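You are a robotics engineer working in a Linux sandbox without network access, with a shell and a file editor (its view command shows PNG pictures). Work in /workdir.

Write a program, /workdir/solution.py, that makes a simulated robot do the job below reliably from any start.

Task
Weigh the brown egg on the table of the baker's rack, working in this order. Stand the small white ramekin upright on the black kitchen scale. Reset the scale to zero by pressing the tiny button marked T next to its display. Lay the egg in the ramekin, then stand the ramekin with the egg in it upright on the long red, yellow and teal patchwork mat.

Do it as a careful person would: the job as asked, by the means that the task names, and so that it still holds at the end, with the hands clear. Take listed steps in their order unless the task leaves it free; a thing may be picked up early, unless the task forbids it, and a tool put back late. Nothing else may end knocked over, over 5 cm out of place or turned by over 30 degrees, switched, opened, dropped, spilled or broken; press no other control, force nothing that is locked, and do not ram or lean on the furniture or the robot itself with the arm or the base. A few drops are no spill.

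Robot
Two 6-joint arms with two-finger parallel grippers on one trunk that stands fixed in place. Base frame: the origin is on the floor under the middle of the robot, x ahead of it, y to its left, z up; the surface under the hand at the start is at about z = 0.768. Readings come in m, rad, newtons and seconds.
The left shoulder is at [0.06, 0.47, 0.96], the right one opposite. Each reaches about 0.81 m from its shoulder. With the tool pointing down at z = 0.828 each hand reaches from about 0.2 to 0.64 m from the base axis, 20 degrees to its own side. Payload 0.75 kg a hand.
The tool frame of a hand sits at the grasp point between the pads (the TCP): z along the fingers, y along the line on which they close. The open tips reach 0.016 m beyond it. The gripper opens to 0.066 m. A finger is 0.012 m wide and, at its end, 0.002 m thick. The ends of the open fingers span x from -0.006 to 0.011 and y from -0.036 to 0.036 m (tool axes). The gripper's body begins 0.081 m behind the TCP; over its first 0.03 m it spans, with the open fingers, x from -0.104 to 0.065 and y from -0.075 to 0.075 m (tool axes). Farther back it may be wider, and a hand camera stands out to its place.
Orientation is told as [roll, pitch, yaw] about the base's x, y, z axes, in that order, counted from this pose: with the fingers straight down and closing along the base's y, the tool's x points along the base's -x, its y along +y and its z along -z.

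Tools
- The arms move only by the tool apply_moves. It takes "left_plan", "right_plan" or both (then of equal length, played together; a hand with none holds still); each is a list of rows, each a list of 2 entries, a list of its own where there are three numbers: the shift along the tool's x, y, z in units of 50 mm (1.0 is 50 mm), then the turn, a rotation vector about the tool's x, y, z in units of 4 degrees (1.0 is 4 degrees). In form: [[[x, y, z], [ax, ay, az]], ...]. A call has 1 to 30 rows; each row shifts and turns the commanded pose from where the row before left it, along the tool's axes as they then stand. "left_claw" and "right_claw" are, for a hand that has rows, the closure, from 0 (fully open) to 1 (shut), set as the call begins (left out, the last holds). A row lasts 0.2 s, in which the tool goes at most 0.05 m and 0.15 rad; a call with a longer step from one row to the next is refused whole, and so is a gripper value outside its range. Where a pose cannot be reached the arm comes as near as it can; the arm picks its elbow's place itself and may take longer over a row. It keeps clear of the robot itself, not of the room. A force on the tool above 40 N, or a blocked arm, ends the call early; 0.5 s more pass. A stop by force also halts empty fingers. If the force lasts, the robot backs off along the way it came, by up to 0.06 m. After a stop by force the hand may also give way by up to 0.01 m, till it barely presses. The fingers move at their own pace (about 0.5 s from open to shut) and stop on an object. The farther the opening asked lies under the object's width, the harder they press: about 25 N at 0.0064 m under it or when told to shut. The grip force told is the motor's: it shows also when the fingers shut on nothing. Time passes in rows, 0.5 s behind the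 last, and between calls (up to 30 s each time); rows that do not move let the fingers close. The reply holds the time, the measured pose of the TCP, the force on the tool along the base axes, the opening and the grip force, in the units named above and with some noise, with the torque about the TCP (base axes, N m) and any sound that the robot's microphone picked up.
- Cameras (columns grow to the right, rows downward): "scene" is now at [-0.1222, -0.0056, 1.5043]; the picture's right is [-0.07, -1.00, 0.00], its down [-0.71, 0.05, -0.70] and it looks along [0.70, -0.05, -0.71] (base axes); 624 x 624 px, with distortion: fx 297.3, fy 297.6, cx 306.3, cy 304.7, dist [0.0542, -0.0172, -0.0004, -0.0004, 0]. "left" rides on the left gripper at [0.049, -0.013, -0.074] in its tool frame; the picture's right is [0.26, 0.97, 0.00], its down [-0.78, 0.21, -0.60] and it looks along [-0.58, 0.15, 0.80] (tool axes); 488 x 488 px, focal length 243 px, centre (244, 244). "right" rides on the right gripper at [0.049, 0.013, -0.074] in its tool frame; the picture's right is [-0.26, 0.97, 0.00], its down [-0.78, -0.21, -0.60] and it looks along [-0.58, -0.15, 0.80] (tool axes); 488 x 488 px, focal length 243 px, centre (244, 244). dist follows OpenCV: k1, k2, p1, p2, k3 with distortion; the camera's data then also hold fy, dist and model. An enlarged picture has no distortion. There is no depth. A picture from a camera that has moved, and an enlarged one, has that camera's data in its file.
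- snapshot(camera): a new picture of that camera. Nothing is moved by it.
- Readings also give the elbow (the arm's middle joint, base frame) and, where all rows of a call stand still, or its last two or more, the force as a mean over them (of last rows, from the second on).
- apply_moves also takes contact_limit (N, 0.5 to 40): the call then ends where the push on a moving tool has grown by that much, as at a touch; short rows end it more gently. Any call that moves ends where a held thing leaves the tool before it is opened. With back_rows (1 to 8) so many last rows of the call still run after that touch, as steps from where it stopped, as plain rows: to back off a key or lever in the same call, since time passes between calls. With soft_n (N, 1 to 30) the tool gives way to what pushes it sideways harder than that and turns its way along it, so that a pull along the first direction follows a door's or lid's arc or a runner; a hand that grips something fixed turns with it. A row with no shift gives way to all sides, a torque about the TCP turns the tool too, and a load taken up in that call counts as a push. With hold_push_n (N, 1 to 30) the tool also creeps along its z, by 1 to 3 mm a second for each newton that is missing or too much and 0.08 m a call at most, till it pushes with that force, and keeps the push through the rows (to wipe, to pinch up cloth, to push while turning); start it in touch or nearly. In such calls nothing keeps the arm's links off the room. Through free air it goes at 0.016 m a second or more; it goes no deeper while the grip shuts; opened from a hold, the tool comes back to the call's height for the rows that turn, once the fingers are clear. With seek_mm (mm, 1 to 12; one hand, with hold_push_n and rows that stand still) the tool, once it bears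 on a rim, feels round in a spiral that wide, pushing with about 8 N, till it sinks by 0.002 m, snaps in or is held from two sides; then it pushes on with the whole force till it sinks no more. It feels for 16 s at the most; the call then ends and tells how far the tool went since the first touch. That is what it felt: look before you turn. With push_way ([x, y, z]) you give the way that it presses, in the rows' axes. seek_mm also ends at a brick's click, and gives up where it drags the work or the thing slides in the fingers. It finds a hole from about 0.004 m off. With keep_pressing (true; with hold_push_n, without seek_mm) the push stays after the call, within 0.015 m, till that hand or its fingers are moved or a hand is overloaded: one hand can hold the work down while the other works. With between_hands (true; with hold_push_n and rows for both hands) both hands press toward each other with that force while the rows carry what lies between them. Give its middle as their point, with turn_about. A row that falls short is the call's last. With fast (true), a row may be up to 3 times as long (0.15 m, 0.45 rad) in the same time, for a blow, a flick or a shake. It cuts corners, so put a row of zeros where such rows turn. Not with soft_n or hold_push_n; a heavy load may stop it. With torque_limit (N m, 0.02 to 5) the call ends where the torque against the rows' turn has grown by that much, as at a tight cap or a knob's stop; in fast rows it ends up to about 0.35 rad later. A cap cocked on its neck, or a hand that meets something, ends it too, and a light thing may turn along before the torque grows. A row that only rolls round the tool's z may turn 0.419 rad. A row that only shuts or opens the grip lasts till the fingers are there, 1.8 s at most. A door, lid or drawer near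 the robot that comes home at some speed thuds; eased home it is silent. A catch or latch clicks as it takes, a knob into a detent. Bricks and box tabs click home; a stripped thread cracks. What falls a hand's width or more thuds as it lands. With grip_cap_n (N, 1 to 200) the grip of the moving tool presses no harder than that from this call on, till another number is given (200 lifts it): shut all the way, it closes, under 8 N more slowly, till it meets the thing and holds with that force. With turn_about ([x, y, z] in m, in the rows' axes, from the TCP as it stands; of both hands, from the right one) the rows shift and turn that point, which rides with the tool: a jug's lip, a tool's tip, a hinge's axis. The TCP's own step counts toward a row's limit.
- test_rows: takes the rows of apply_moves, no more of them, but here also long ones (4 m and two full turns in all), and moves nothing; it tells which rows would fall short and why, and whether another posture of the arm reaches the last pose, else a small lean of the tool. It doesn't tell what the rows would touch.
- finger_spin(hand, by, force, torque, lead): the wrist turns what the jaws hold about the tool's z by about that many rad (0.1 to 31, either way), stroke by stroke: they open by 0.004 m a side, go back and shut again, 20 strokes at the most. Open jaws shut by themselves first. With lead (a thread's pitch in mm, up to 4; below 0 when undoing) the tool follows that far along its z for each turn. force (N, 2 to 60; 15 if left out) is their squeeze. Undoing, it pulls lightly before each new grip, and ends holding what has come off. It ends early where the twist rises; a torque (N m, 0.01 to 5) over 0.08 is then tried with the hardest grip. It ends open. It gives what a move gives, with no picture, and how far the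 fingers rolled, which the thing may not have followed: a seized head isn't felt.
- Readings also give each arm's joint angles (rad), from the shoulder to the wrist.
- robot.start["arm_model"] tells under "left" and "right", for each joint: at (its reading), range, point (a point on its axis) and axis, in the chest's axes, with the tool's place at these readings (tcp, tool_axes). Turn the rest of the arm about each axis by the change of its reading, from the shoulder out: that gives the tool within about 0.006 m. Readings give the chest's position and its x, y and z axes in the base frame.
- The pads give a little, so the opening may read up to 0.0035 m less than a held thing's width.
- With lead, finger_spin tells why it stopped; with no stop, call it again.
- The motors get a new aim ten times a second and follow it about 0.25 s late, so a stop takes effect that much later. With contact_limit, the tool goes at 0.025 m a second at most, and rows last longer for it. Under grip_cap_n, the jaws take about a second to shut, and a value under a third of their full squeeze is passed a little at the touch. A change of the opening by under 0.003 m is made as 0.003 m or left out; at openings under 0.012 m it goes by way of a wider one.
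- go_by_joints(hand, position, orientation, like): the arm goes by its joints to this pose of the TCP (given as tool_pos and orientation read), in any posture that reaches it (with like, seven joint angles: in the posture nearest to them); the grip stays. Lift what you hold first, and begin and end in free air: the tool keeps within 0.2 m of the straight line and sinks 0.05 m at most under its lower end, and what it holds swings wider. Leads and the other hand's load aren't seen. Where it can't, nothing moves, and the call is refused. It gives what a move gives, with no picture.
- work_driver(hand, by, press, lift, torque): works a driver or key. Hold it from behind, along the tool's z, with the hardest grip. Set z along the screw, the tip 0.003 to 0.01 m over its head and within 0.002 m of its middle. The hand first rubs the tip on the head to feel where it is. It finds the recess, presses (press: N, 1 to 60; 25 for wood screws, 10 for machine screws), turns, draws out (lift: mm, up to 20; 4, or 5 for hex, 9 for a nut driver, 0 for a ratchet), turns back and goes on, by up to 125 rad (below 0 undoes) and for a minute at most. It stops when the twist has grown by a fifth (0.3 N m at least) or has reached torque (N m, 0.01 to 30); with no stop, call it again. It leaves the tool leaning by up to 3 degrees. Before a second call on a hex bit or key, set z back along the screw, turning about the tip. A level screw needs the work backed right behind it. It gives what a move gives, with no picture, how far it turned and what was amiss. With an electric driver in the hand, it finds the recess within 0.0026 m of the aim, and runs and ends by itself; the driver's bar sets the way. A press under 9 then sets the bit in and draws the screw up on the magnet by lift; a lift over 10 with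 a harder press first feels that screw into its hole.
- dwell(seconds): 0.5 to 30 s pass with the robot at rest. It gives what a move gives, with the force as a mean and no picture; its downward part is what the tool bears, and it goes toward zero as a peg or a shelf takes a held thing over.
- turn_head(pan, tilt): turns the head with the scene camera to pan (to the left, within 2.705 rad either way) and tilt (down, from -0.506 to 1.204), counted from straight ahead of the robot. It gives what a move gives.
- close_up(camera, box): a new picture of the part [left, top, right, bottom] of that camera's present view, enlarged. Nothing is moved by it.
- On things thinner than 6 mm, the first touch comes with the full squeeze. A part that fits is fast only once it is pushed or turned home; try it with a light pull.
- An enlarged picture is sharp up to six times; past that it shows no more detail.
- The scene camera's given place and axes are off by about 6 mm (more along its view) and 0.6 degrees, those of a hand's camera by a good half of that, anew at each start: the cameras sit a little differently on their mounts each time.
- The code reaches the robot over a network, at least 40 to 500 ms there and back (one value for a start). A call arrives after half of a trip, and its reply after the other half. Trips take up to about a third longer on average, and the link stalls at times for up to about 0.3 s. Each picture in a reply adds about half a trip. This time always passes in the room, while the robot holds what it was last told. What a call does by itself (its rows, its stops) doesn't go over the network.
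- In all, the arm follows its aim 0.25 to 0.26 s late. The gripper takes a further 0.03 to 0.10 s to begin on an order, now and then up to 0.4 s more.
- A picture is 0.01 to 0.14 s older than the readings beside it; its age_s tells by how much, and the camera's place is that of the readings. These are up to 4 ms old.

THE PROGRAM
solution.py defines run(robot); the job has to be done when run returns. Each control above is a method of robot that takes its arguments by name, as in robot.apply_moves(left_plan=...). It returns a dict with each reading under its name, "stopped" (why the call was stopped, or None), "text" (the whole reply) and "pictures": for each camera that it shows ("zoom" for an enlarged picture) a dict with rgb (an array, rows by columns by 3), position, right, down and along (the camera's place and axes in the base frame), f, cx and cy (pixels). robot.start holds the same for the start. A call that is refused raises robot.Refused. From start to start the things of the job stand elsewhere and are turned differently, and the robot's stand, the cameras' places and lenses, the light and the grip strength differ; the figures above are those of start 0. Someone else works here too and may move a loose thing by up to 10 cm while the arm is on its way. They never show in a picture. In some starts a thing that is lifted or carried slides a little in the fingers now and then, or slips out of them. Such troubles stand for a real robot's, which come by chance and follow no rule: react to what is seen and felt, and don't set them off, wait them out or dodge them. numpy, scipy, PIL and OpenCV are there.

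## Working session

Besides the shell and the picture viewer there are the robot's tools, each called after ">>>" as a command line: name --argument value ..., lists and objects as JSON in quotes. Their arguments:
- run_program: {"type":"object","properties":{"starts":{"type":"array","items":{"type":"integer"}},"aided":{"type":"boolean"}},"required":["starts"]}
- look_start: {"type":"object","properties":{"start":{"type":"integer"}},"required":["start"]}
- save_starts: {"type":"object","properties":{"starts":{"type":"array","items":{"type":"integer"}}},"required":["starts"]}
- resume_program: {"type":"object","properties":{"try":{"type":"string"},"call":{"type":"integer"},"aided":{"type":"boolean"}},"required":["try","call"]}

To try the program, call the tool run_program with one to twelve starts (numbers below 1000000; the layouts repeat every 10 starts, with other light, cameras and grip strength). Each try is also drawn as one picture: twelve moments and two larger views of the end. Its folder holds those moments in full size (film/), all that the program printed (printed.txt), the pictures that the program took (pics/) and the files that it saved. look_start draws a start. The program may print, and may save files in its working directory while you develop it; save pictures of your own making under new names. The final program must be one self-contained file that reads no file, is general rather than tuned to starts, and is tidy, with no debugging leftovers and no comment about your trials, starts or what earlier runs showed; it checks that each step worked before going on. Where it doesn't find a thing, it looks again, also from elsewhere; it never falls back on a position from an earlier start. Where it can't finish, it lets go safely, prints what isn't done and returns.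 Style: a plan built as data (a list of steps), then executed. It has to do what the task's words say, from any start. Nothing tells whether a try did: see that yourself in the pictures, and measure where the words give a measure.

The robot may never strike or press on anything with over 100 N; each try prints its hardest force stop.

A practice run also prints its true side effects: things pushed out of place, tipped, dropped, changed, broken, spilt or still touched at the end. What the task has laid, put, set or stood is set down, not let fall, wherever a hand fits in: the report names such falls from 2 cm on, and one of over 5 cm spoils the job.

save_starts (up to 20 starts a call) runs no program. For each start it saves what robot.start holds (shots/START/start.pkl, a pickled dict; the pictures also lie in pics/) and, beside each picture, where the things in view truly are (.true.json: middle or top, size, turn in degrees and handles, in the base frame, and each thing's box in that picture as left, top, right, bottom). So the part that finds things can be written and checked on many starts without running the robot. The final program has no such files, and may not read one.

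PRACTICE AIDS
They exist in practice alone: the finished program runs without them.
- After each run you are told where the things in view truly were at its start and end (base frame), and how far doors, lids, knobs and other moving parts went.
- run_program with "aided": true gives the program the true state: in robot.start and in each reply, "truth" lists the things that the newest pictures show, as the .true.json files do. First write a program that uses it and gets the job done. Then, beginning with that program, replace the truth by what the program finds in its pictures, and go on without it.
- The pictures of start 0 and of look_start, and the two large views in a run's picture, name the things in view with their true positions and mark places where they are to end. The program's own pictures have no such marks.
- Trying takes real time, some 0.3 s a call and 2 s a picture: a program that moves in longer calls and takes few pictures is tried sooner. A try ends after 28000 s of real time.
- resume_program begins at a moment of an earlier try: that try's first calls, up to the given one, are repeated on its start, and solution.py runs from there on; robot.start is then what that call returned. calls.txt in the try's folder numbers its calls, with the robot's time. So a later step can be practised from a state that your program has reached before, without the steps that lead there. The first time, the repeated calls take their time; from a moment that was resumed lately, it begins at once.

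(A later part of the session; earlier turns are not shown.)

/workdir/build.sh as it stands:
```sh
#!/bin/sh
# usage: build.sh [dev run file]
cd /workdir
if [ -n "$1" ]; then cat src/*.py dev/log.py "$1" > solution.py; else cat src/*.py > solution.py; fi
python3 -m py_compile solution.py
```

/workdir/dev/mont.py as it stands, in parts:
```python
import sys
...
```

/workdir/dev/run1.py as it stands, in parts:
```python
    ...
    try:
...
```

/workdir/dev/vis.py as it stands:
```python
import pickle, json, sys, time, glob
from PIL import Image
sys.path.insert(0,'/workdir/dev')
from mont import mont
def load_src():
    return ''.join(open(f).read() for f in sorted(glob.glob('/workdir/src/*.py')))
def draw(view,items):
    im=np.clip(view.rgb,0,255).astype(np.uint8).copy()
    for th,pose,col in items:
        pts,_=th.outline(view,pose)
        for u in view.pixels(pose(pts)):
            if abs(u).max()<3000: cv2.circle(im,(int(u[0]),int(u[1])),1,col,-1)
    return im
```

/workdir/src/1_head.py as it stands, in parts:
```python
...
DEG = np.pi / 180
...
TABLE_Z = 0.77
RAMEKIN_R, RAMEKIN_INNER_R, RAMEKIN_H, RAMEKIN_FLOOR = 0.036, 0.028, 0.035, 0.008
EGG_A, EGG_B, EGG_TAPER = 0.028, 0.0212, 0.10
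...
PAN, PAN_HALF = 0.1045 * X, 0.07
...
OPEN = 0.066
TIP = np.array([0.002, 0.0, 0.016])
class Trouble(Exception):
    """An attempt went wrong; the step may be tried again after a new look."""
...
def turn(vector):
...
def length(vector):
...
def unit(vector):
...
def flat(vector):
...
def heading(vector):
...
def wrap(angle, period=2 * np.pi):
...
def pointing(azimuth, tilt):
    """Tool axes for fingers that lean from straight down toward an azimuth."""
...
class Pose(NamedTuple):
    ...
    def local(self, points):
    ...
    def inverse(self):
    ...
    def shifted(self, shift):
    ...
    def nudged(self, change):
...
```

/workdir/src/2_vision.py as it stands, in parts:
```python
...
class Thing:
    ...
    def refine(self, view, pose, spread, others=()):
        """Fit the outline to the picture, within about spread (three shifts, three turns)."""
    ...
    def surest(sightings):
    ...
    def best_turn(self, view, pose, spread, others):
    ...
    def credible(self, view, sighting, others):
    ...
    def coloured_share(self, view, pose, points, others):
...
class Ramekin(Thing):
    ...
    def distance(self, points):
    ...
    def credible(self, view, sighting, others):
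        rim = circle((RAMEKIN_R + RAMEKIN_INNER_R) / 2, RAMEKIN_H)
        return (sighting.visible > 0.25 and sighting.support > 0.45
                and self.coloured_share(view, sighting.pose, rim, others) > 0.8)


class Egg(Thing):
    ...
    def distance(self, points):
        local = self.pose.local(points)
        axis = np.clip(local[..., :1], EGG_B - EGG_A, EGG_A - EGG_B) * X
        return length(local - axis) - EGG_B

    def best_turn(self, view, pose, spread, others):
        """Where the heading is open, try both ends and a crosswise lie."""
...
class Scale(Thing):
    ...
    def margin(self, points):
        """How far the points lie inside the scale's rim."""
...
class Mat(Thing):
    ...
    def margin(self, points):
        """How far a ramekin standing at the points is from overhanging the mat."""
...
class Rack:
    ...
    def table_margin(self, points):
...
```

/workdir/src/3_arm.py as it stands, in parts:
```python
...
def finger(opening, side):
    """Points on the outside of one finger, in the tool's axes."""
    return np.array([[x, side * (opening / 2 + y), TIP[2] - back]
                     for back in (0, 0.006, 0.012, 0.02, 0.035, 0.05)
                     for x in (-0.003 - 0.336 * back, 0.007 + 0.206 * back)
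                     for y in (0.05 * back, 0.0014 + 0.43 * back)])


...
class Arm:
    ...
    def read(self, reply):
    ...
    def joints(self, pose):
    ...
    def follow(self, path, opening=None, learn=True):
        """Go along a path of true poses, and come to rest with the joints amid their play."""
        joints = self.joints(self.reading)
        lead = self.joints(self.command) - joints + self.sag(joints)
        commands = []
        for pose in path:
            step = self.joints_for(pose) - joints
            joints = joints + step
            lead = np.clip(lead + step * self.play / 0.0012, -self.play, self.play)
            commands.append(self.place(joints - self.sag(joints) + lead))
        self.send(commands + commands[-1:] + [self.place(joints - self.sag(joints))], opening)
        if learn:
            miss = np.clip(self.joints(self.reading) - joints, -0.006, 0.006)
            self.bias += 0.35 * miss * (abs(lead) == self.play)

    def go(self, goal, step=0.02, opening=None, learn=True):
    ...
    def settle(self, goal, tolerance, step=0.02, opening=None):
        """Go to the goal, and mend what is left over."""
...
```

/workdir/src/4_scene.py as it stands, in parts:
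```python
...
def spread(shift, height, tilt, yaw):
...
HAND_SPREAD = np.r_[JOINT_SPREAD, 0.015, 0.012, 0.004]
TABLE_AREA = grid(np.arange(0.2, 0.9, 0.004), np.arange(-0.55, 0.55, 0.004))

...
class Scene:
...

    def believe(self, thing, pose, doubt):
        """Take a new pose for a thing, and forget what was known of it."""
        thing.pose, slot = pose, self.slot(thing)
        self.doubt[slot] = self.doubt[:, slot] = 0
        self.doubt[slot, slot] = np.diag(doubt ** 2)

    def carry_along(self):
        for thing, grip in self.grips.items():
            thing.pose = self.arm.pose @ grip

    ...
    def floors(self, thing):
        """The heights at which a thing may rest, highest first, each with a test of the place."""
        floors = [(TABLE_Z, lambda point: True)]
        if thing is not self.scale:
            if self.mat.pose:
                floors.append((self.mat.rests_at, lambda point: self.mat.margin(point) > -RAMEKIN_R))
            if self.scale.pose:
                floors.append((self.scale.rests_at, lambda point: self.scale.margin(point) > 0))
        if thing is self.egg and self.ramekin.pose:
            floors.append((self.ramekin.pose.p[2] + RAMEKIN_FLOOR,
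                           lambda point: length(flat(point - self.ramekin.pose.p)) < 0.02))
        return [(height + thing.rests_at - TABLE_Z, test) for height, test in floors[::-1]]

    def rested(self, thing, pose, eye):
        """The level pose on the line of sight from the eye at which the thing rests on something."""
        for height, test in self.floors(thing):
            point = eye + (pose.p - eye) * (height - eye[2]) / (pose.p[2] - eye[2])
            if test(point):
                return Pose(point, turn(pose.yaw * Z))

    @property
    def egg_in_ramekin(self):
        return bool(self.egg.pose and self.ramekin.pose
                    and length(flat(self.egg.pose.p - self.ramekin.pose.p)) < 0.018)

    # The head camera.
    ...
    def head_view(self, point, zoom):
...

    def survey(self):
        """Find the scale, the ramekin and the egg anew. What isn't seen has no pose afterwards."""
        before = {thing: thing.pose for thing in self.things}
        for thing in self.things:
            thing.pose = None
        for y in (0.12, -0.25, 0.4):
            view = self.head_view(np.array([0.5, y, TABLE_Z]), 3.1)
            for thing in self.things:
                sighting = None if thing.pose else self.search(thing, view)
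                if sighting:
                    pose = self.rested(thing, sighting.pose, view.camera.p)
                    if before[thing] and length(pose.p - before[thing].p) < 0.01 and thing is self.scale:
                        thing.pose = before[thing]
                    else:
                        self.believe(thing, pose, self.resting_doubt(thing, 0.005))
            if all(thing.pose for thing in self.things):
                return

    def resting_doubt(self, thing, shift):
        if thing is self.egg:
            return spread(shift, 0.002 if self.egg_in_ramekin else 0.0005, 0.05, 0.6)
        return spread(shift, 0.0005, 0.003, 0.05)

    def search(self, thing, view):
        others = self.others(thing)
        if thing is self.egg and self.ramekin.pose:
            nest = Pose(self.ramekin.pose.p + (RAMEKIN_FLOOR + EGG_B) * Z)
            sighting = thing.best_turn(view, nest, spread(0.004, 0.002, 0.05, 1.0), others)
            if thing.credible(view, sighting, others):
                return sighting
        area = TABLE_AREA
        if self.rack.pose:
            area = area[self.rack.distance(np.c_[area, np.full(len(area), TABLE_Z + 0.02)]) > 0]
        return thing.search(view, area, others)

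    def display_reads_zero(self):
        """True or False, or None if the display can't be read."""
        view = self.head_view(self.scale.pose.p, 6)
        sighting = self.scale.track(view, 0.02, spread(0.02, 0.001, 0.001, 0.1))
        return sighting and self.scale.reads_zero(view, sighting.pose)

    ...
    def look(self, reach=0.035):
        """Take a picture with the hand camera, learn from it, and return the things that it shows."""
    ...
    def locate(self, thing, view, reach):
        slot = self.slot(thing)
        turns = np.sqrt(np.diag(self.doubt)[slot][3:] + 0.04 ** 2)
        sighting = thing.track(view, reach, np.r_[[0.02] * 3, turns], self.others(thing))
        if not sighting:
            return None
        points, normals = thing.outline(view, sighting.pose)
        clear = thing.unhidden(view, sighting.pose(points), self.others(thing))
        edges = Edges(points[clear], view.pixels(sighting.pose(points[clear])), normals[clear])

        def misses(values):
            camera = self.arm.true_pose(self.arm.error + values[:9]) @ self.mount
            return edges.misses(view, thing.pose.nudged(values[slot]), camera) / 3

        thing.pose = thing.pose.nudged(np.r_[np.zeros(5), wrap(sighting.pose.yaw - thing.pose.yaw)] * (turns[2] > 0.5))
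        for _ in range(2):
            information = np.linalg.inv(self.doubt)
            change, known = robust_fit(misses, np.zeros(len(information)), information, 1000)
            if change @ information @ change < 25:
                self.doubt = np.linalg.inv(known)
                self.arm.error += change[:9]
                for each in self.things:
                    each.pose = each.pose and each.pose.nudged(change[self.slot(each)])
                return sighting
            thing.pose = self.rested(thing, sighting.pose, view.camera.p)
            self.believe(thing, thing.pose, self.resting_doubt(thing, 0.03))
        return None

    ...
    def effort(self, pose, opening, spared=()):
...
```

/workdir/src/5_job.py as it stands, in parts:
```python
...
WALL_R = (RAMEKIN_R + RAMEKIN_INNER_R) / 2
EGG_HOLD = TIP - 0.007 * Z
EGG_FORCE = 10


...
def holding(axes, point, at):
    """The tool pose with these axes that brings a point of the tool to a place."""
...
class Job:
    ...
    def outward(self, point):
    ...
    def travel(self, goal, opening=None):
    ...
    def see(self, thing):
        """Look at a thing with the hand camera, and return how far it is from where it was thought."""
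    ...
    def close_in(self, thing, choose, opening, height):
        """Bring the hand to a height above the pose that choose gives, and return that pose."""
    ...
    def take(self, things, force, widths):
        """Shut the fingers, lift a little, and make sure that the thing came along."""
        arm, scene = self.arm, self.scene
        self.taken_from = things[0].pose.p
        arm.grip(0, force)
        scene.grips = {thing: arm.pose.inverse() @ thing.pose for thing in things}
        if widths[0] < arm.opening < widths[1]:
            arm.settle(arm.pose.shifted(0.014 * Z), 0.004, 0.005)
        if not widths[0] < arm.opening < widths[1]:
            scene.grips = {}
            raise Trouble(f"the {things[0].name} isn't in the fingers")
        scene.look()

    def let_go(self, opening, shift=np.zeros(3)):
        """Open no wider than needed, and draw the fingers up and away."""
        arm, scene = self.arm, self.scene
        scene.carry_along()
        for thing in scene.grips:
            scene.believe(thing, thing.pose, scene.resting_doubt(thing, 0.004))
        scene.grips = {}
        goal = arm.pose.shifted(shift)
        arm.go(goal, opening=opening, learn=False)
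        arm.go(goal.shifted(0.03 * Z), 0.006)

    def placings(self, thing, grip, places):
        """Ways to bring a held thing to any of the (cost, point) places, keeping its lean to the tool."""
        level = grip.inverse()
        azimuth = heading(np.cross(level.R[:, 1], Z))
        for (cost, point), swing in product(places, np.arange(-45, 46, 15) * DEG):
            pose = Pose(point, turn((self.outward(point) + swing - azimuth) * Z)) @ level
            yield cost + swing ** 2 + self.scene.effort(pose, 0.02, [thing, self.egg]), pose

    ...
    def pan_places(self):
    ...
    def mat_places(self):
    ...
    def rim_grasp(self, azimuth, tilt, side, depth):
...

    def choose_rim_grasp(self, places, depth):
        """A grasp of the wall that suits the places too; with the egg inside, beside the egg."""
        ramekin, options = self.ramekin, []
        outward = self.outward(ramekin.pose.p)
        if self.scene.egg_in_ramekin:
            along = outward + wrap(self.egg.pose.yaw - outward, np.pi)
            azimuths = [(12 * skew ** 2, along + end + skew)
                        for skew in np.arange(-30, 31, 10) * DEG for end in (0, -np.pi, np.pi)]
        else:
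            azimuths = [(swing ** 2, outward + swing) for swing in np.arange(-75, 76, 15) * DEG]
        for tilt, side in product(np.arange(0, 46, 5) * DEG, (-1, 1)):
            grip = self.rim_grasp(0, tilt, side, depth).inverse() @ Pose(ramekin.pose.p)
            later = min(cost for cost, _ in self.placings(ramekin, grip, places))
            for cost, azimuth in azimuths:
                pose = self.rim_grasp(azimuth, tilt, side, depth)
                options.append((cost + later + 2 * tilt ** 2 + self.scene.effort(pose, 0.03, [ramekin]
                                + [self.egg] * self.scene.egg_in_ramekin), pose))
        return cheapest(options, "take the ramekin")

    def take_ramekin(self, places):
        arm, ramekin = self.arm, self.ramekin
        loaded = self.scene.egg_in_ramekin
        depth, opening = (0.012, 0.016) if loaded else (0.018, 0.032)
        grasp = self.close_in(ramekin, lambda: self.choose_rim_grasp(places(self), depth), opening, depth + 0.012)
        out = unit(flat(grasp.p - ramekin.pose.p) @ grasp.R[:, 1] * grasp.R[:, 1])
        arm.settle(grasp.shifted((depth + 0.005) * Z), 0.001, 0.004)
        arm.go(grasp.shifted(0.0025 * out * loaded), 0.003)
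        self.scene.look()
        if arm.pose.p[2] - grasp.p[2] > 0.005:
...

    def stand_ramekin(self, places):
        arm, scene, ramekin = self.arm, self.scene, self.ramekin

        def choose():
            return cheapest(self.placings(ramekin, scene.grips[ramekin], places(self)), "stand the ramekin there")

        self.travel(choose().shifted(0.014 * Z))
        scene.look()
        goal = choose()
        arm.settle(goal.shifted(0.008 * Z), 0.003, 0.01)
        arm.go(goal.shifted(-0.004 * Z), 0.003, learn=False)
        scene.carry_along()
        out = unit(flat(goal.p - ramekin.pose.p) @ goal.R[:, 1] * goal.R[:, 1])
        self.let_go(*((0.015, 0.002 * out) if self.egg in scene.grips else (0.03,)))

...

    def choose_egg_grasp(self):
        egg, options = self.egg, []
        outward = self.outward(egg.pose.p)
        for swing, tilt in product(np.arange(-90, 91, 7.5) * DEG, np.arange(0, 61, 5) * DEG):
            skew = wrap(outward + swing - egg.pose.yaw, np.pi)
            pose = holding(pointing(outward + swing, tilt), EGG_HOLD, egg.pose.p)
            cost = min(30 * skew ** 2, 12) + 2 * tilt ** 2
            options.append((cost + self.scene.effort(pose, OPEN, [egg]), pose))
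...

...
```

View /workdir/m0.png

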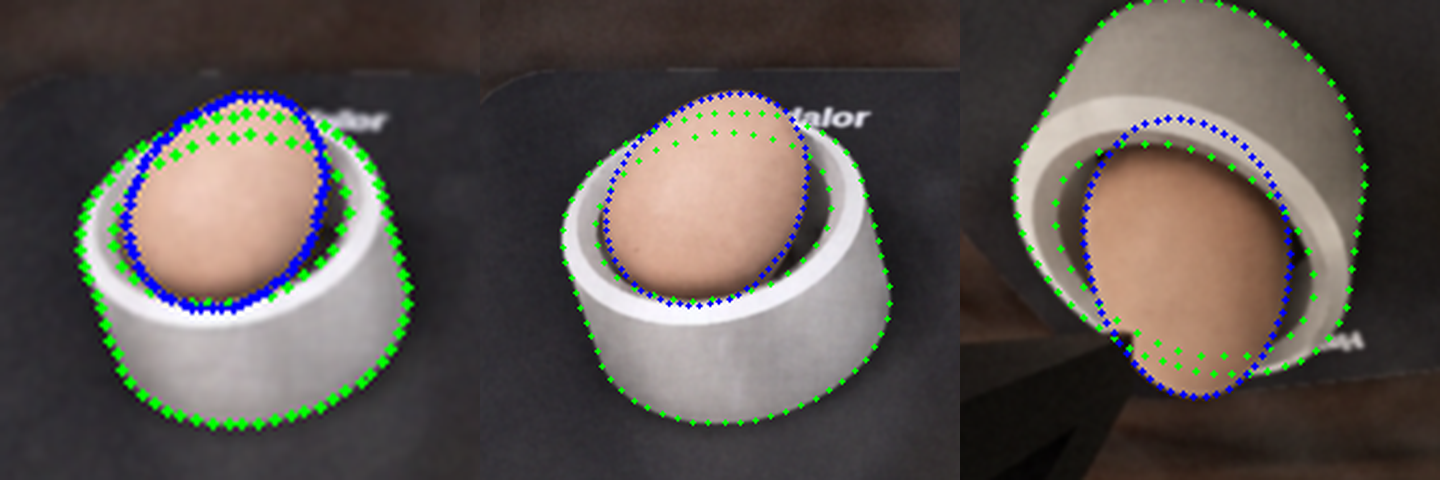

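```bash
cd /workdir && python3 - <<'E'
s=open('src/2_vision.py').read()
s=s.replace('''        axis = np.clip(local[..., :1], EGG_B - EGG_A, EGG_A - EGG_B) * X
        return length(local - axis) - EGG_B
''','''        girth = EGG_B * (1 - EGG_TAPER * np.clip(local[..., :1] / EGG_A, -1, 1))
        radii = EGG_A * X + girth * (Y + Z)
        size = length(local / radii)
        return size * (size - 1) / np.maximum(length(local / radii ** 2), 1e-9)
''')
s=s.replace("self.coloured_share(view, sighting.pose, rim, others) > 0.8)","self.coloured_share(view, sighting.pose, rim, others) > 0.6)")
open('src/2_vision.py','w').write(s)

s=open('src/3_arm.py').read()
s=s.replace('''                     for back in (0, 0.006, 0.012, 0.02, 0.035, 0.05)
                     for x in (-0.003 - 0.336 * back, 0.007 + 0.206 * back)
''','''                     for back in (0, 0.004, 0.008, 0.012, 0.016, 0.022, 0.035, 0.05)
                     for x in (-0.003 - 0.336 * back, TIP[0], 0.007 + 0.206 * back)
''')
s=s.replace("commands + commands[-1:] + [","commands + commands[-1:] * 3 + [")
open('src/3_arm.py','w').write(s)

s=open('src/4_scene.py').read()
s=s.replace('''        if thing is self.egg and self.ramekin.pose:
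            floors.append((self.ramekin.pose.p[2] + RAMEKIN_FLOOR,
                           lambda point: length(flat(point - self.ramekin.pose.p)) < 0.02))
        return [(height + thing.rests_at - TABLE_Z, test) for height, test in floors[::-1]]
''','''        if thing is self.egg and self.ramekin.pose:
            floors.append((self.ramekin.pose.p[2] + NEST[2] - EGG_B, self.inside_ramekin))
        return [(height + thing.rests_at - TABLE_Z, test) for height, test in floors[::-1]]
''')
s=s.replace('''        """The level pose on the line of sight from the eye at which the thing rests on something."""''','''        """The pose on the line of sight from the eye at which the thing rests on something."""''')
s=s.replace('''                return Pose(point, turn(pose.yaw * Z))

    @property
    def egg_in_ramekin(self):
        return bool(self.egg.pose and self.ramekin.pose
                    and length(flat(self.egg.pose.p - self.ramekin.pose.p)) < 0.018)
''','''                return Pose(point, pose.R if test == self.inside_ramekin else turn(pose.yaw * Z))

    def inside_ramekin(self, point):
        return length(flat(point - self.ramekin.pose.p)) < 0.02

    @property
    def egg_in_ramekin(self):
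        return bool(self.egg.pose and self.ramekin.pose and self.inside_ramekin(self.egg.pose.p))
''')
a=s.index("    def survey(self):"); b=s.index("    def display_reads_zero")
s=s[:a]+'''    def survey(self):
        """Find the scale, the ramekin and the egg anew. What isn't seen has no pose afterwards."""
        missing = list(self.things)
        for y in (0.12, -0.25, 0.4):
            view = self.head_view(np.array([0.5, y, TABLE_Z]), 3.1)
            missing = [thing for thing in missing if not (self.confirm(thing, view) or self.search(thing, view))]
            if not missing:
                break
        for thing in missing:
            thing.pose = None

    def resting_doubt(self, thing, shift):
        if thing is not self.egg:
            return spread(shift, 0.0005, 0.003, 0.05)
        return spread(shift, 0.003, 0.3, 0.4) if self.egg_in_ramekin else spread(shift, 0.0005, 0.02, 0.6)

    def confirm(self, thing, view):
        """Whether the thing is still about where it was thought to be."""
        if not thing.pose:
            return False
        sighting = thing.refine(view, thing.pose, spread(0.006, 0.006, 0.01, 0.1), self.others(thing))
        slot = self.slot(thing)
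        self.doubt[slot, slot] += np.diag(self.resting_doubt(thing, 0.004) ** 2 / 4)
        return (thing.credible(view, sighting, self.others(thing)) and sighting.support > 0.65
                and length(sighting.pose.p - thing.pose.p) < 0.012)

    def search(self, thing, view):
        """Look for the thing all over a picture, and for the egg first of all in the ramekin."""
        sighting = None
        others = [self.ramekin] if thing is self.egg and self.ramekin.pose else []
        if others:
            nests = [Pose(self.ramekin.pose.p + NEST, turn(lean * Y)) for lean in (-0.5, 0.5)]
            tries = [thing.best_turn(view, nest, spread(0.005, 0.003, 0.2, 0.8), others) for nest in nests]
            sighting = thing.surest([each for each in tries if thing.credible(view, each, others)])
        area = TABLE_AREA
        if self.rack.pose:
            area = area[self.rack.distance(np.c_[area, np.full(len(area), TABLE_Z + 0.02)]) > 0]
        sighting = sighting or thing.search(view, area, others)
        if sighting:
            self.relocate(thing, self.rested(thing, sighting.pose, view.camera.p), 0.005)
        return sighting

    def relocate(self, thing, pose, shift):
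        """Take a new pose for a thing, and forget what was known of it. An egg goes with its ramekin."""
        rider = thing is self.ramekin and self.egg_in_ramekin and self.egg.pose.shifted(pose.p - thing.pose.p)
        thing.pose, slot = pose, self.slot(thing)
        self.doubt[slot] = self.doubt[:, slot] = 0
        self.doubt[slot, slot] = np.diag(self.resting_doubt(thing, shift) ** 2)
        if rider:
            self.relocate(self.egg, rider, shift)

'''+s[b:]
a=s.index("    def believe("); b=s.index("    def carry_along")
s=s[:a]+s[b:]
s=s.replace('''            thing.pose = self.rested(thing, sighting.pose, view.camera.p)
            self.believe(thing, thing.pose, self.resting_doubt(thing, 0.03))
''','''            self.relocate(thing, self.rested(thing, sighting.pose, view.camera.p), 0.03)
''')
s=s.replace('''        thing.pose = thing.pose.nudged(np.r_[np.zeros(5), wrap(sighting.pose.yaw - thing.pose.yaw)] * (turns[2] > 0.5))
''','''        if turns[2] > 0.5:
            thing.pose = Pose(thing.pose.p, sighting.pose.R)
''')
s=s.replace("TABLE_AREA = ","NEST = (RAMEKIN_FLOOR + 0.024) * Z\nTABLE_AREA = ",1)
open('src/4_scene.py','w').write(s)

s=open('src/5_job.py').read()
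s=s.replace("scene.believe(thing, thing.pose, scene.resting_doubt(thing, 0.004))","scene.relocate(thing, thing.pose, 0.004)")
a=s.index("    def choose_rim_grasp"); b=s.index("    def stand_ramekin")
s=s[:a]+'''    def choose_rim_grasp(self, places, depth):
        """A grasp of the wall that suits the places too; with the egg inside, beside the egg."""
        ramekin, loaded, options = self.ramekin, self.scene.egg_in_ramekin, []
        spared = [ramekin, self.egg] if loaded else [ramekin]
        for tilt, side in product(np.arange(0, 46, 5) * DEG, (-1, 1)):
            grip = self.rim_grasp(0, tilt, side, depth).inverse() @ Pose(ramekin.pose.p)
            later = min(cost for cost, _ in self.placings(grip, places, spared))
            for swing in np.arange(-100, 101, 10) * DEG:
                pose = self.rim_grasp(self.outward(ramekin.pose.p) + swing, tilt, side, depth)
                gap = self.egg.distance(pose(finger(WALL + 0.002, -side))).min() if loaded else 1
                cost = (max(0.002 - gap, 0) / 0.0012) ** 2 + swing ** 2 / 2 + 2 * tilt ** 2
                options.append((cost + later + self.scene.effort(pose, 0.03, spared), pose))
        return cheapest(options, "take the ramekin")

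    def take_ramekin(self, places):
        arm, ramekin = self.arm, self.ramekin
        loaded = self.scene.egg_in_ramekin
        depth, opening = (0.009, 0.015) if loaded else (0.018, 0.032)
        grasp = self.close_in(ramekin, lambda: self.choose_rim_grasp(places(self), depth), opening, 0.032)
        out = unit((grasp.p - ramekin.pose.p) @ grasp.R[:, 1] * grasp.R[:, 1])
        arm.settle(grasp.shifted((depth + 0.006) * Z), 0.0012 if loaded else 0.003, 0.004)
        arm.go(grasp.shifted(0.002 * out * loaded), 0.003, learn=False)
        self.scene.look()
        if arm.pose.p[2] - grasp.p[2] > 0.005:
            raise Trouble("a finger doesn't get into the ramekin")
        self.take([ramekin, self.egg] if loaded else [ramekin], 200, (0.003, 0.014))

'''+s[b:]
s=s.replace("self.placings(ramekin, scene.grips[ramekin], places(self))","self.placings(scene.grips[ramekin], places(self), [])")
s=s.replace("def placings(self, thing, grip, places):","def placings(self, grip, places, spared):").replace("self.scene.effort(pose, 0.02, [thing, self.egg]), pose","self.scene.effort(pose, 0.02, spared), pose")
s=s.replace("EGG_HOLD =","WALL = RAMEKIN_R - RAMEKIN_INNER_R\nEGG_HOLD =")
s=s.replace('''        self.taken_from = things[0].pose.p
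        arm.grip(0, force)
''','''        self.taken_from = things[0].pose.p
        arm.grip(0, force)
''')
a=s.index("    def choose_egg_grasp")
s=s[:a]+'''    def egg_releases(self, grip):
        """Ways to hold the egg in the ramekin's mouth. It is as long as that is wide, so it must slant."""
        nest = self.ramekin.pose.p + NEST
        for swing, tilt in product(np.arange(-45, 46, 15) * DEG, np.arange(-20, 46, 5) * DEG):
            pose = holding(pointing(self.outward(nest) + swing, tilt), grip.p, nest)
            slant = np.arcsin(abs((pose @ grip).R[2, 0]))
            cost = ((slant - 45 * DEG) / (8 * DEG)) ** 2 + 4 * swing ** 2 + 2 * tilt ** 2
            yield cost + self.scene.effort(pose, 0.05, [self.ramekin, self.egg]), pose

    def choose_egg_grasp(self):
        """Across the egg's waist if that can be reached, else askew, in order to fetch it nearer."""
        egg, options = self.egg, []
        for tilt in np.arange(0, 61, 5) * DEG:
            grip = holding(pointing(0, tilt), EGG_HOLD, np.zeros(3)).inverse()
            later = min(cost for cost, _ in self.egg_releases(grip))
            for skew in np.arange(-180, 180, 7.5) * DEG:
                if abs(wrap(egg.pose.yaw + skew - self.outward(egg.pose.p))) < 100 * DEG:
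                    pose = holding(pointing(egg.pose.yaw + skew, tilt), EGG_HOLD, egg.pose.p)
                    askew = abs(wrap(skew, np.pi))
                    cost = 25 * askew ** 2 + later if askew < EGG_SKEW else 20
                    options.append((cost + 2 * tilt ** 2 + self.scene.effort(pose, OPEN, [egg]), pose))
        return cheapest(options, "take the egg")

    def take_egg(self):
        for _ in range(3):
            grasp = self.close_in(self.egg, self.choose_egg_grasp, OPEN, 0.025)
            self.arm.settle(grasp, 0.002, 0.005)
            self.see(self.egg)
            self.take([self.egg], EGG_FORCE, (0.034, 0.061))
            if self.arm.opening < 2 * EGG_B + 0.004:
                return
            self.fetch_egg()
        raise Trouble("the egg can't be taken by its waist")

    def choose_egg_berth(self):
        """A free place on the table where the egg will lie end-on to the arm."""
        scene, grip, options = self.scene, self.scene.grips[self.egg], []
        level = turn(-self.egg.pose.yaw * Z) @ self.arm.pose.R
        level = turn(np.cross((level @ grip.R)[:, 0], X)) @ level
        spots = np.c_[TABLE_AREA, np.full(len(TABLE_AREA), self.egg.rests_at)][::7]
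        room = np.min([scene.rack.table_margin(spots), scene.rack.distance(spots) - 0.02,
                       -self.scale.margin(spots), -scene.mat.margin(spots) - RAMEKIN_R + 0.02], 0)
        costs = ((0.05 / np.maximum(room, 0.001)) ** 4 + ((length(spots - self.arm.shoulder) - 0.63) / 0.03) ** 2
                 + 10 * length(spots - self.egg.pose.p))
        for i, swing, end in product(np.argsort(costs)[:40:2], np.arange(-45, 46, 15) * DEG, (0, np.pi)):
            pose = holding(turn((self.outward(spots[i]) + swing + end) * Z) @ level, grip.p, spots[i])
            options.append((costs[i] + 8 * swing ** 2 + scene.effort(pose, OPEN), pose))
        return cheapest(options, "lay the egg down nearer")

    def fetch_egg(self):
        goal = self.choose_egg_berth()
        self.travel(goal.shifted(0.012 * Z))
        self.arm.go(goal.shifted(-0.002 * Z), 0.003, learn=False)
        self.let_go(OPEN)

    def over_ramekin(self, axes):
        """The pose with the held egg over the ramekin's middle, as low as the fingers fit in."""
        pose = holding(axes, self.scene.grips[self.egg].p, self.ramekin.pose.p + NEST)
        fingers = pose(np.vstack([finger(self.arm.opening + 0.006, side) for side in (-1, 1)]))
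        heights = np.arange(0.002, 0.03, 0.001)
        gaps = self.ramekin.distance(fingers + heights[:, None, None] * Z).min(1)
        return pose.shifted(heights[np.argmax(gaps > 0)] * Z)

    def choose_egg_release(self):
        return cheapest(self.egg_releases(self.scene.grips[self.egg]), "lay the egg in the ramekin")

    def lay_egg(self):
        arm = self.arm
        for _ in range(3):
            axes = self.choose_egg_release().R
            self.travel(self.over_ramekin(axes).shifted(0.032 * Z))
            if self.see(self.ramekin) < 0.015:
                break
        arm.settle(self.over_ramekin(axes).shifted(0.022 * Z), 0.0015, 0.008)
        self.see(self.ramekin)
        arm.settle(self.over_ramekin(axes), 0.002, 0.003)
        self.scene.look()
        self.let_go(min(arm.opening + 0.007, OPEN))
'''
s=s.replace("EGG_FORCE = 10","EGG_FORCE = 10\nEGG_SKEW = 25 * DEG")
open('src/5_job.py','w').write(s)
E
cat > dev/plancheck.py <<'E'
exec(open('/workdir/dev/vis.py').read()); exec(load_src())
np.set_printoptions(suppress=True,linewidth=200,precision=2)
_ch=cheapest
def cheapest(o,w):
    o=list(o); global last; last=min(c for c,_ in o); return min(o,key=lambda x:x[0])[1]
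def d(job,p): return f"c{last:.0f} az{heading(np.cross(p.R[:,1],Z))/DEG:.0f} t{np.arcsin(p.R[:,2]@np.cross(p.R[:,1],Z))/DEG:.0f} q{job.arm.joints(p)[1:]}"
for s in range(10):
    class R: start=pickle.load(open(f'/workdir/shots/{s}/start.pkl','rb'))
    T={t['name']:t for t in json.load(open(f'/workdir/shots/{s}/pics/000_scene.true.json'))['things']}
    job=Job(R); sc=job.scene; c=np.array(T['kitchen scale']['centre']); off=flat(c-[.52,.26,0])
    sc.scale.pose=Pose(c+[-.0865,0,.009]); sc.ramekin.pose=Pose(np.array(T['ramekin']['centre'])-.017*Z); sc.egg.pose=Pose(np.array(T['hen egg']['centre']),turn(T['hen egg']['yaw']*DEG*Z))
    sc.mat.pose=Pose(np.array([.481,-.183,.775])+off,turn(np.pi/2*Z)); sc.rack.pose=Pose(np.array([.586,.045,.77])+off)
    t0=time.time(); g=job.choose_rim_grasp(job.pan_places(),.018); print(s,'ram',d(job,g))
    sc.ramekin.pose=Pose(sc.scale.pose(PAN)); 
    for _ in range(2):
        g=job.choose_egg_grasp(); skew=wrap(heading(np.cross(g.R[:,1],Z))-sc.egg.pose.yaw,np.pi)/DEG; print('  egg',d(job,g),'skew',round(skew))
        job.arm.reading=g; sc.grips={sc.egg:g.inverse()@sc.egg.pose}
        if abs(skew)<25: break
        g=job.choose_egg_berth(); sc.egg.pose=g@sc.grips[sc.egg]; sc.grips={}; print('  berth',d(job,g),sc.egg.pose.p)
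    g=job.choose_egg_release(); sc.egg.pose=g@sc.grips[sc.egg]; print('  rel',d(job,g),'slant',round(np.arcsin(sc.egg.pose.R[2,0])/DEG)); sc.grips={}
    sc.egg.pose=Pose(sc.egg.pose.p,turn(sc.egg.pose.yaw*Z)@turn(-np.sign(sc.egg.pose.R[2,0])*.4*Y))
    g=job.choose_rim_grasp(job.mat_places(),.009); gap=min(sc.egg.distance(g(finger(.01,k))).min() for k in(-1,1)); print('  ram2',d(job,g),'gap',round(gap*1000,1))
    grip=g.inverse()@sc.ramekin.pose; p=cheapest(job.placings(grip,job.mat_places(),[sc.ramekin,sc.egg]),''); print('  mat',d(job,p),'margin',round(float(sc.mat.margin(p(grip.p)))*1000),round(time.time()-t0,1))
E
python3 dev/plancheck.py
```

```text
0 ram c1 az-50 t15 q[ 0.98  1.05 -0.05  0.85  0.16]
  egg c3 az-16 t35 q[ 1.06  1.01  0.43  0.53 -0.68] skew 0
  rel c1 az-24 t-5 q[ 1.01  0.89 -0.    1.33 -0.  ] slant -40
  ram2 c5 az6 t25 q[ 0.79  1.36  0.43  0.69 -0.97] gap -0.0
  mat c1 az-64 t25 q[ 1.07  0.87 -0.15  0.78  0.33] margin 32 1.8
1 ram c1 az-66 t10 q[ 0.91  1.19 -0.03  0.88  0.14]
  egg c3 az-14 t45 q[ 1.1   1.03  0.98  0.63 -1.47] skew 0
  rel c0 az-36 t0 q[0.96 0.98 0.   1.21 0.  ] slant -45
  ram2 c7 az4 t35 q[ 0.83  1.37  0.78  0.7  -1.46] gap -0.2
  mat c2 az-73 t35 q[ 1.19  0.71 -0.24  0.67  0.41] margin 32 1.8
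2 ram c1 az-67 t10 q[ 0.93  1.14 -0.03  0.9   0.14]
  egg c3 az-23 t35 q[ 1.04  1.05  0.54  0.56 -0.89] skew 0
  rel c1 az-36 t-5 q[ 1.03  0.85 -0.    1.35 -0.  ] slant -40
  ram2 c7 az4 t35 q[ 0.83  1.37  0.78  0.7  -1.46] gap -0.2
  mat c2 az-73 t35 q[ 1.18  0.71 -0.24  0.66  0.41] margin 32 1.8
3 ram c1 az-49 t10 q[ 0.91  1.18  0.01  0.88 -0.07]
  egg c3 az-59 t40 q[ 1.1   0.98 -0.6   0.49  0.88] skew 0
  rel c0 az-31 t-5 q[ 0.93  1.04 -0.    1.26 -0.  ] slant -45
  ram2 c5 az-1 t25 q[ 0.73  1.47  0.46  0.65 -1.01] gap -0.0
  mat c2 az-70 t25 q[ 1.11  0.8  -0.14  0.82  0.32] margin 32 1.9
4 ram c1 az-55 t15 q[ 0.99  1.04 -0.04  0.86  0.16]
  egg c23 az-56 t40 q[ 1.21  0.75 -0.48  0.57  0.72] skew -68
  berth c3 az-96 t40 q[ 1.13  0.91 -0.81  0.92  1.56] [0.5  0.05 0.79]
  egg c4 az-21 t40 q[ 0.98  1.23  0.83  0.43 -1.18] skew 7
  rel c1 az-29 t0 q[1.02 0.86 0.   1.26 0.  ] slant 40
  ram2 c6 az-59 t35 q[ 0.82  1.38 -0.75  0.58  1.27] gap -0.2
  mat c2 az-37 t35 q[ 1.13  0.81  0.26  0.62 -0.43] margin 32 2.5
5 ram c1 az-67 t10 q[ 0.93  1.14 -0.03  0.9   0.14]
  egg c4 az-33 t45 q[ 1.24  0.75  0.3   0.4  -0.39] skew 0
  rel c0 az-39 t0 q[0.83 1.23 0.   1.09 0.  ] slant -45
  ram2 c6 az-9 t30 q[ 0.69  1.59  0.67  0.56 -1.23] gap -0.1
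  mat c2 az-76 t30 q[ 1.12  0.8  -0.19  0.72  0.37] margin 32 1.8
6 ram c1 az-65 t10 q[ 0.97  1.05 -0.03  0.94  0.14]
  egg c33 az-25 t60 q[ 1.39  0.58  1.06  0.28 -1.19] skew -52
  berth c107 az30 t60 q[ 1.52  0.31  1.02  1.59 -1.88] [ 0.42 -0.    0.79]
  egg c3 az-98 t40 q[ 1.01  1.16 -0.9   0.75  1.58] skew 0
  rel c1 az-36 t-5 q[ 1.03  0.84  0.    1.36 -0.  ] slant -45
  ram2 c7 az4 t35 q[ 0.83  1.37  0.78  0.7  -1.46] gap -0.2
  mat c2 az-73 t35 q[ 1.19  0.71 -0.24  0.67  0.41] margin 32 2.5
7 ram c1 az-49 t0 q[ 0.8   1.37  0.    0.97 -0.07]
  egg c3 az-36 t20 q[ 0.83  1.39  0.06  0.58 -0.15] skew 0
  rel c2 az-26 t-20 q[1.05 0.84 0.   1.6  0.  ] slant -40
  ram2 c4 az4 t15 q[ 0.72  1.44  0.22  0.78 -0.79] gap 0.1
  mat c1 az-67 t15 q[ 1.06  0.85 -0.07  0.98  0.26] margin 32 1.8
8 ram c1 az-55 t15 q[ 0.94  1.13 -0.05  0.81  0.16]
  egg c7 az1 t55 q[ 1.26  0.79  1.18  0.69 -1.62] skew -8
  rel c0 az-29 t10 q[ 0.89  1.12  0.    0.96 -0.  ] slant -45
  ram2 c6 az-59 t35 q[ 0.82  1.38 -0.75  0.58  1.27] gap -0.2
  mat c2 az-37 t35 q[ 1.13  0.81  0.26  0.61 -0.43] margin 32 1.8
9 ram c1 az-48 t10 q[ 0.9   1.2   0.01  0.87 -0.07]
  egg c27 az-23 t50 q[ 1.34  0.58  0.38  0.38 -0.47] skew 75
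  berth c4 az17 t50 q[ 1.18  0.9   1.02  1.05 -1.84] [0.5  0.05 0.79]
  egg c4 az-66 t40 q[ 0.95  1.28 -0.88  0.41  1.23] skew -8
  rel c1 az-29 t0 q[1.02 0.86 0.   1.26 0.  ] slant -40
  ram2 c6 az-59 t35 q[ 0.82  1.38 -0.75  0.58  1.27] gap -0.2
  mat c2 az-37 t35 q[ 1.13  0.81  0.26  0.61 -0.43] margin 32 2.4
```

```bash
cd /workdir && python3 - <<'E'
s=open('src/5_job.py').read()
s=s.replace('''                    pose = holding(pointing(egg.pose.yaw + skew, tilt), EGG_HOLD, egg.pose.p)
                    askew = abs(wrap(skew, np.pi))
                    cost = 25 * askew ** 2 + later if askew < EGG_SKEW else 20
''','''                    askew, stagger = abs(wrap(skew, np.pi)), abs(np.sin(2 * skew))
                    hold = EGG_HOLD - 0.004 * stagger * np.sin(tilt) * Z
                    pose = holding(pointing(egg.pose.yaw + skew, tilt), hold, egg.pose.p)
                    cost = 8 * stagger ** 2 + (later if askew < EGG_SKEW else 20)
''')
s=s.replace('''        for i, swing, end in product(np.argsort(costs)[:40:2], np.arange(-45, 46, 15) * DEG, (0, np.pi)):
            pose = holding(turn((self.outward(spots[i]) + swing + end) * Z) @ level, grip.p, spots[i])
            options.append((costs[i] + 8 * swing ** 2 + scene.effort(pose, OPEN), pose))
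''','''        for i, swing, end, roll in product(np.argsort(costs)[:40:4], np.arange(-45, 46, 15) * DEG, (0, np.pi),
                                           np.arange(-30, 31, 15) * DEG):
            axes = turn((self.outward(spots[i]) + swing + end) * Z) @ turn(roll * X) @ level
            pose = holding(axes, grip.p, spots[i])
            options.append((costs[i] + 8 * swing ** 2 + roll ** 2 + scene.effort(pose, OPEN), pose))
''')
open('src/5_job.py','w').write(s)
E
python3 dev/plancheck.py | grep -A4 -E '^(4|6|9) '; cat dev/trace.py dev/run1.py > dev/cur.py; ./build.sh dev/cur.py
cat > dev/tr.sh <<'E'
#!/bin/sh
# compact trace: tr.sh run [from-call]
awk -v from=${2:-0} '{ if ($1 ~ /^[0-9]+$/) n=$1; if (n+0>=from) print }' $1/trace.txt | grep -v '  route' | sed -E "s/ +/ /g; s/\[ /[/g; s/ \]/]/g; s/ q \[[^]]*\] F/ F/; s/array//g; s/'//g; s/ l move [0-9]+//; s/, mat .*//; s/ t [0-9.]+$//" | cut -c1-${3:-200}
E
chmod +x dev/tr.sh
```

```text
4 ram c1 az-55 t15 q[ 0.99  1.04 -0.04  0.86  0.16]
  egg c24 az-71 t45 q[ 1.27  0.67 -0.79  0.72  1.21] skew -82
  berth c4 az-112 t30 q[ 1.14  0.83 -0.58  1.09  1.61] [0.48 0.06 0.79]
  egg c4 az-22 t35 q[ 0.93  1.29  0.65  0.46 -1.01] skew 7
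  rel c2 az-29 t-5 q[1.1  0.71 0.   1.42 0.  ] slant 40
--
6 ram c1 az-65 t10 q[ 0.97  1.05 -0.03  0.94  0.14]
  egg c46 az-33 t55 q[ 1.4   0.51  0.32  0.29 -0.37] skew -60
  berth c7 az-113 t42 q[ 1.08  1.06 -0.92  0.88  1.89] [0.43 0.   0.79]
  egg c4 az-52 t30 q[ 0.93  1.24 -0.    0.45  0.  ] skew 0
  rel c2 az-36 t-10 q[ 1.12  0.69 -0.    1.51  0.  ] slant 40
--
9 ram c1 az-48 t10 q[ 0.9   1.2   0.01  0.87 -0.07]
  egg c29 az-16 t50 q[ 1.38  0.51  0.59  0.48 -0.76] skew 82
  berth c5 az25 t50 q[ 1.26  0.76  0.95  1.2  -1.84] [0.51 0.07 0.79]
  egg c4 az-57 t35 q[ 0.94  1.26 -0.49  0.4   0.72] skew 0
  rel c2 az-29 t-5 q[1.1  0.71 0.   1.42 0.  ] slant -40
```

>>> run_program --starts '[0,6]' --aided true

```text
start 0: the program ran to its end; ended at 109 s after 56 calls; force stops 0; side effects: none; picture: runs/010_start0/film.png
truly, at the start (base frame, m): ramekin middle [0.506, 0.101, 0.787], turned -1.0 degrees; kitchen scale pan top [0.538, 0.26, 0.788], turned -90.0 degrees; kitchen scale tare button middle [0.434, 0.205, 0.789], slid to -0.0 (shut 0.0, open 0.002); hen egg middle [0.595, 0.117, 0.791], turned -16.0 degrees; quilted table mat middle [0.481, -0.183, 0.773], its own corners [[0.552, -0.424, 0.773], [0.551, 0.052, 0.773], [0.413, 0.058, 0.773], [0.414, -0.419, 0.773]], 100% lying open; bread box door middle [0.614, -0.165, 0.882], turned to -0.0 degrees (shut 0.0, open 92.0); kitchen scale middle [0.52, 0.26, 0.779], turned -90.0 degrees; blue canning jar middle [0.665, -0.2, 1.181], turned 90.0 degrees
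truly, at the end (base frame, m): ramekin middle [0.543, 0.262, 0.805], turned 21.0 degrees; kitchen scale pan top [0.538, 0.26, 0.788], turned -90.0 degrees; kitchen scale tare button middle [0.434, 0.205, 0.789], slid to -0.0 (shut 0.0, open 0.002); hen egg middle [0.543, 0.26, 0.819], turned -28.0 degrees; quilted table mat middle [0.481, -0.183, 0.773], its own corners [[0.552, -0.424, 0.773], [0.551, 0.052, 0.773], [0.413, 0.058, 0.773], [0.414, -0.419, 0.773]], 100% lying open; kitchen scale middle [0.52, 0.26, 0.779], turned -90.0 degrees; mug middle [0.802, 0.285, 1.172], turned -165.0 degrees; mug middle [0.801, 0.12, 1.172], turned 180.0 degrees; bread box door middle [0.614, -0.165, 0.882], turned to -0.0 degrees (shut 0.0, open 92.0)
truly, parts that move: kitchen scale tare button slides from 0 (shut) to 2 (open) mm: -0 at the start, -0 to 2 on the way, -0 at the end; bread box door turns from 0 (shut) to 92 (open) degrees: -0 at the start, -0 to -0 on the way, -0 at the end
TROUBLE there is no free way

start 6: the program ran to its end; ended at 78 s after 41 calls; force stops 0; side effects: none; picture: runs/010_start6/film.png
truly, at the start (base frame, m): ramekin middle [0.38, 0.01, 0.787], turned 90.0 degrees; kitchen scale pan top [0.488, 0.16, 0.788], turned -90.0 degrees; kitchen scale tare button middle [0.384, 0.105, 0.789], slid to -0.0 (shut 0.0, open 0.002); hen egg middle [0.653, 0.009, 0.791], turned -153.0 degrees; quilted table mat middle [0.431, -0.283, 0.773], its own corners [[0.502, -0.524, 0.773], [0.501, -0.048, 0.773], [0.363, -0.042, 0.773], [0.364, -0.519, 0.773]], 100% lying open; bread box door middle [0.564, -0.265, 0.882], turned to -0.0 degrees (shut 0.0, open 92.0); kitchen scale middle [0.47, 0.16, 0.779], turned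 -90.0 degrees; blue canning jar middle [0.615, -0.3, 1.181], turned 90.0 degrees; bread box middle [0.689, -0.265, 0.884], turned -90.0 degrees; mug middle [0.752, -0.145, 1.172], turned 165.0 degrees; mug middle [0.754, -0.311, 1.172], turned 150.0 degrees
truly, at the end (base frame, m): ramekin middle [0.493, 0.159, 0.805], turned 123.0 degrees; kitchen scale pan top [0.488, 0.16, 0.788], turned -90.0 degrees; kitchen scale tare button middle [0.384, 0.105, 0.789], slid to -0.0 (shut 0.0, open 0.002); hen egg middle [0.653, 0.009, 0.791], turned -153.0 degrees; quilted table mat middle [0.431, -0.283, 0.773], its own corners [[0.502, -0.524, 0.773], [0.501, -0.048, 0.773], [0.363, -0.042, 0.773], [0.364, -0.519, 0.773]], 100% lying open; kitchen scale middle [0.47, 0.16, 0.779], turned -90.0 degrees; bread box door middle [0.564, -0.265, 0.882], turned to -0.0 degrees (shut 0.0, open 92.0); microwave stop button middle [0.501, 0.611, 1.068], slid to -0.0 (shut 0.0, open 0.002); microwave start button middle [0.539, 0.583, 1.068], slid to -0.0 (shut 0.0, open 0.002); microwave timer dial middle [0.513, 0.586, 1.15], turned to 0.0 degrees (shut 0.0, open 270.0); blue canning jar middle [0.615, -0.3, 1.181], turned 90.0 degrees
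truly, parts that move: kitchen scale tare button slides from 0 (shut) to 2 (open) mm: -0 at the start, -0 to 2 on the way, -0 at the end; bread box door turns from 0 (shut) to 92 (open) degrees: -0 at the start, -0 to -0 on the way, -0 at the end; microwave stop button slides from 0 (shut) to 2 (open) mm: -0 at the start, -0 to -0 on the way, -0 at the end; microwave start button slides from 0 (shut) to 2 (open) mm: -0 at the start, -0 to -0 on the way, -0 at the end; microwave timer dial turns from 0 (shut) to 270 (open) degrees: 0 at the start, 0 to 0 on the way, 0 at the end
TROUBLE there is no way to take the egg
```

```bash
cd /workdir && dev/tr.sh runs/010_start0 36 190; echo; dev/tr.sh runs/010_start6 24 190
```

```text
36 [447. 206.7 832.] miss [-0.2 -0.4 0.7] F [-6.5, 3.8, -2.3] w 0.0
37 [250. 330. 990.] miss [2.6 -1.7 0.6] F [-3.1, 0.7, -1.1] w 0.0
38 zero? True
 choose 0.5s az -12 tilt 35 q [-0.67, 1.04, 1.05, 0.52, 0.53, -0.81]
39 [566.9 129.7 864.9] miss [-2.7 -0. 0.6] F [-9.4, 9.2, -2.5] w 0.0657
40 look 0.1s [egg [600.9 122.5 791.3] y-14 t5] e [0.1 0.2 0.3 -0.6 0.8 -1.2] [14.2 1.2 0.4] []
 choose 0.7s az -14 tilt 35 q [-0.66, 1.03, 1.06, 0.49, 0.5, -0.74]
41 [597.5 123.3 824.8] miss [-1.1 -0.4 2.5] F [-8.9, 7.1, -1.8] w 0.0657
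42 look 0.1s [egg [601.6 122. 791.3] y-15 t5] e [0.1 0.1 0.2 -0.8 0.9 -1.2] [13.4 1.7 1.] []
43 [598.1 122.9 799.8] miss [0.1 -0.5 1.6] F [-3.9, 4.1, -0.9] w 0.0657
44 look 0.1s [egg [601.8 121.9 791.3] y-15 t6] e [0.1 -0. 0.3 -0.8 0.9 -1.3] [13.4 1.7 1.5] []
45 grip (0, 10) 0.042 9.4
46 [598.1 121.5 816.7] miss [-0.4 -0.5 -1.4] F [4.3, -2.6, -3.4] w 0.042
47 look 0.0s [egg [600.8 119.8 804.1] y-13 t4] e [0.1 -0. 0.3 -0.8 0.9 -1.3] [13.4 1.7 1.5] [(egg, ([3.9, -0.3, 10.3]))]
 choose 0.1s az -23 tilt 10 q [-0.41, 1.07, 0.77, 0.01, 1.46, 0.01]
48 [552.4 262.9 869.5] miss [-0.3 0. -2.] F [19.3, -10.0, 0.6] w 0.042
49 look 0.1s [egg [547.1 265.9 855.5] y-24 t40, ramekin [547.1 264.8 789.1] y10 t1] e [0.1 0.1 0.3 -0.6 0.7 -1.2] [13.2 1.9 1.] [(egg, ([3.6, -0.6, 11.2]))]
50 [552.5 263.2 859.5] miss [0.2 0.3 1.5] F [-5.3, 3.2, -2.2] w 0.042
51 [552.5 263.2 859.5] miss [-1.1 0.4 0.5] F [-17.8, 8.5, -4.7] w 0.042
52 look 0.1s [egg [545.8 265.8 849.6] y-24 t40, ramekin [547.2 264.8 789.1] y10 t1] e [0.1 0.1 0.3 -0.6 0.7 -1.1] [13. 2. 1.] [(egg, ([3.6, -0.6, 11.2]))]
53 [552.5 263.2 837.5] miss [0.6 0.2 -0.2] F [13.8, -6.2, 0.4] w 0.042
54 look 0.1s [egg [546.9 265.7 827.3] y-24 t40, ramekin [548. 264.7 789.] y12 t1] e [0. 0. 0.4 -0.4 0.2 -0.7] [11.2 2.3 2.2] [(egg, ([3.7, -0.6, 11.2]))]
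55 [552.2 264. 837.7] miss [0.6 -0.9 0.9] F [-1.5, 0.8, -1.7] w 0.0489
56 [552.2 264. 867.7] miss [0. 0.1 -0.8] F [20.6, -9.4, 1.1] w 0.0489
TROUBLE there is no free way

24 [478.6 132.3 823.1] miss [-0.1 -0.1 0.3] F [-2.0, 2.1, -2.0] w 0.0305
25 [478.6 132.3 853.1] miss [-0.7 -1.1 1.] F [1.8, -1.4, -0.6] w 0.0305
26 [250. 330. 990.] miss [1.3 0.1 -0.6] F [-6.0, 3.4, -3.5] w 0.0305
27 survey 0.1s [scale [388.2 158.8 788.] y-0 t0, ramekin [493.8 155.6 788.3] y32 t1, egg [657.5 4.4 791.2] y-147 t0
28 zero? False
 choose 0.0s az -48 tilt 0 q [-0.83, 0.87, 1.23, -0.01, 1.06, 0.0]
29 [389.2 102.3 882.] miss [-0.2 0.4 -1.6] F [3.0, -1.7, -0.6] w 0.066
30 look 0.1s [scale [387.8 157.8 788.] y-0 t0, ramekin [495.5 155.5 788.4] y32 t1, egg [655.5 4.8 791.1] y-139 t2] e [-0. 0.1 0. 0.7 -1. -0.4] [-2.8 -2.5 -0.9] []
 choose 0.0s az -48 tilt 0 q [-0.83, 0.87, 1.22, -0.01, 1.07, 0.01]
31 [388.7 101.3 827.] miss [-0.7 -1.3 1.4] F [-0.3, 0.3, -1.8] w 0.0499
32 look 0.3s [scale [386.9 158.2 788.] y-0 t0, egg [657.9 3.4 791.1] y-150 t2] e [0. 0. -0.1 0.6 -0.8 -0.5] [-3.8 -2.1 -1.9] []
33 grip (0,) 0.0 25.4
34 [387.8 101.7 813.] miss [1.4 -0.5 0.3] F [6.0, -5.9, -1.2] w 0.0
35 [387.8 101.7 813.] miss [0.5 -1.6 0.8] F [4.7, -5.8, -2.0] w 0.0
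36 [387.8 101.7 813.] miss [0.3 0.7 1.8] F [-5.6, 6.9, -2.1] w 0.0
37 [387.8 101.7 813.] miss [-0.2 -0.1 -0.9] F [-1.4, 1.0, -2.8] w 0.0
38 [387.8 101.7 796.] miss [0.4 -0.6 7.9] F [-3.6, 4.0, 6.5] w 0.0
39 [387.8 101.7 832.] miss [0.2 0.3 0.5] F [-1.7, 2.2, -2.0] w 0.0
40 [250. 330. 990.] miss [1.7 0.5 -0.1] F [1.1, 1.5, 3.0] w 0.0
41 zero? True
TROUBLE there is no way to take the egg
```

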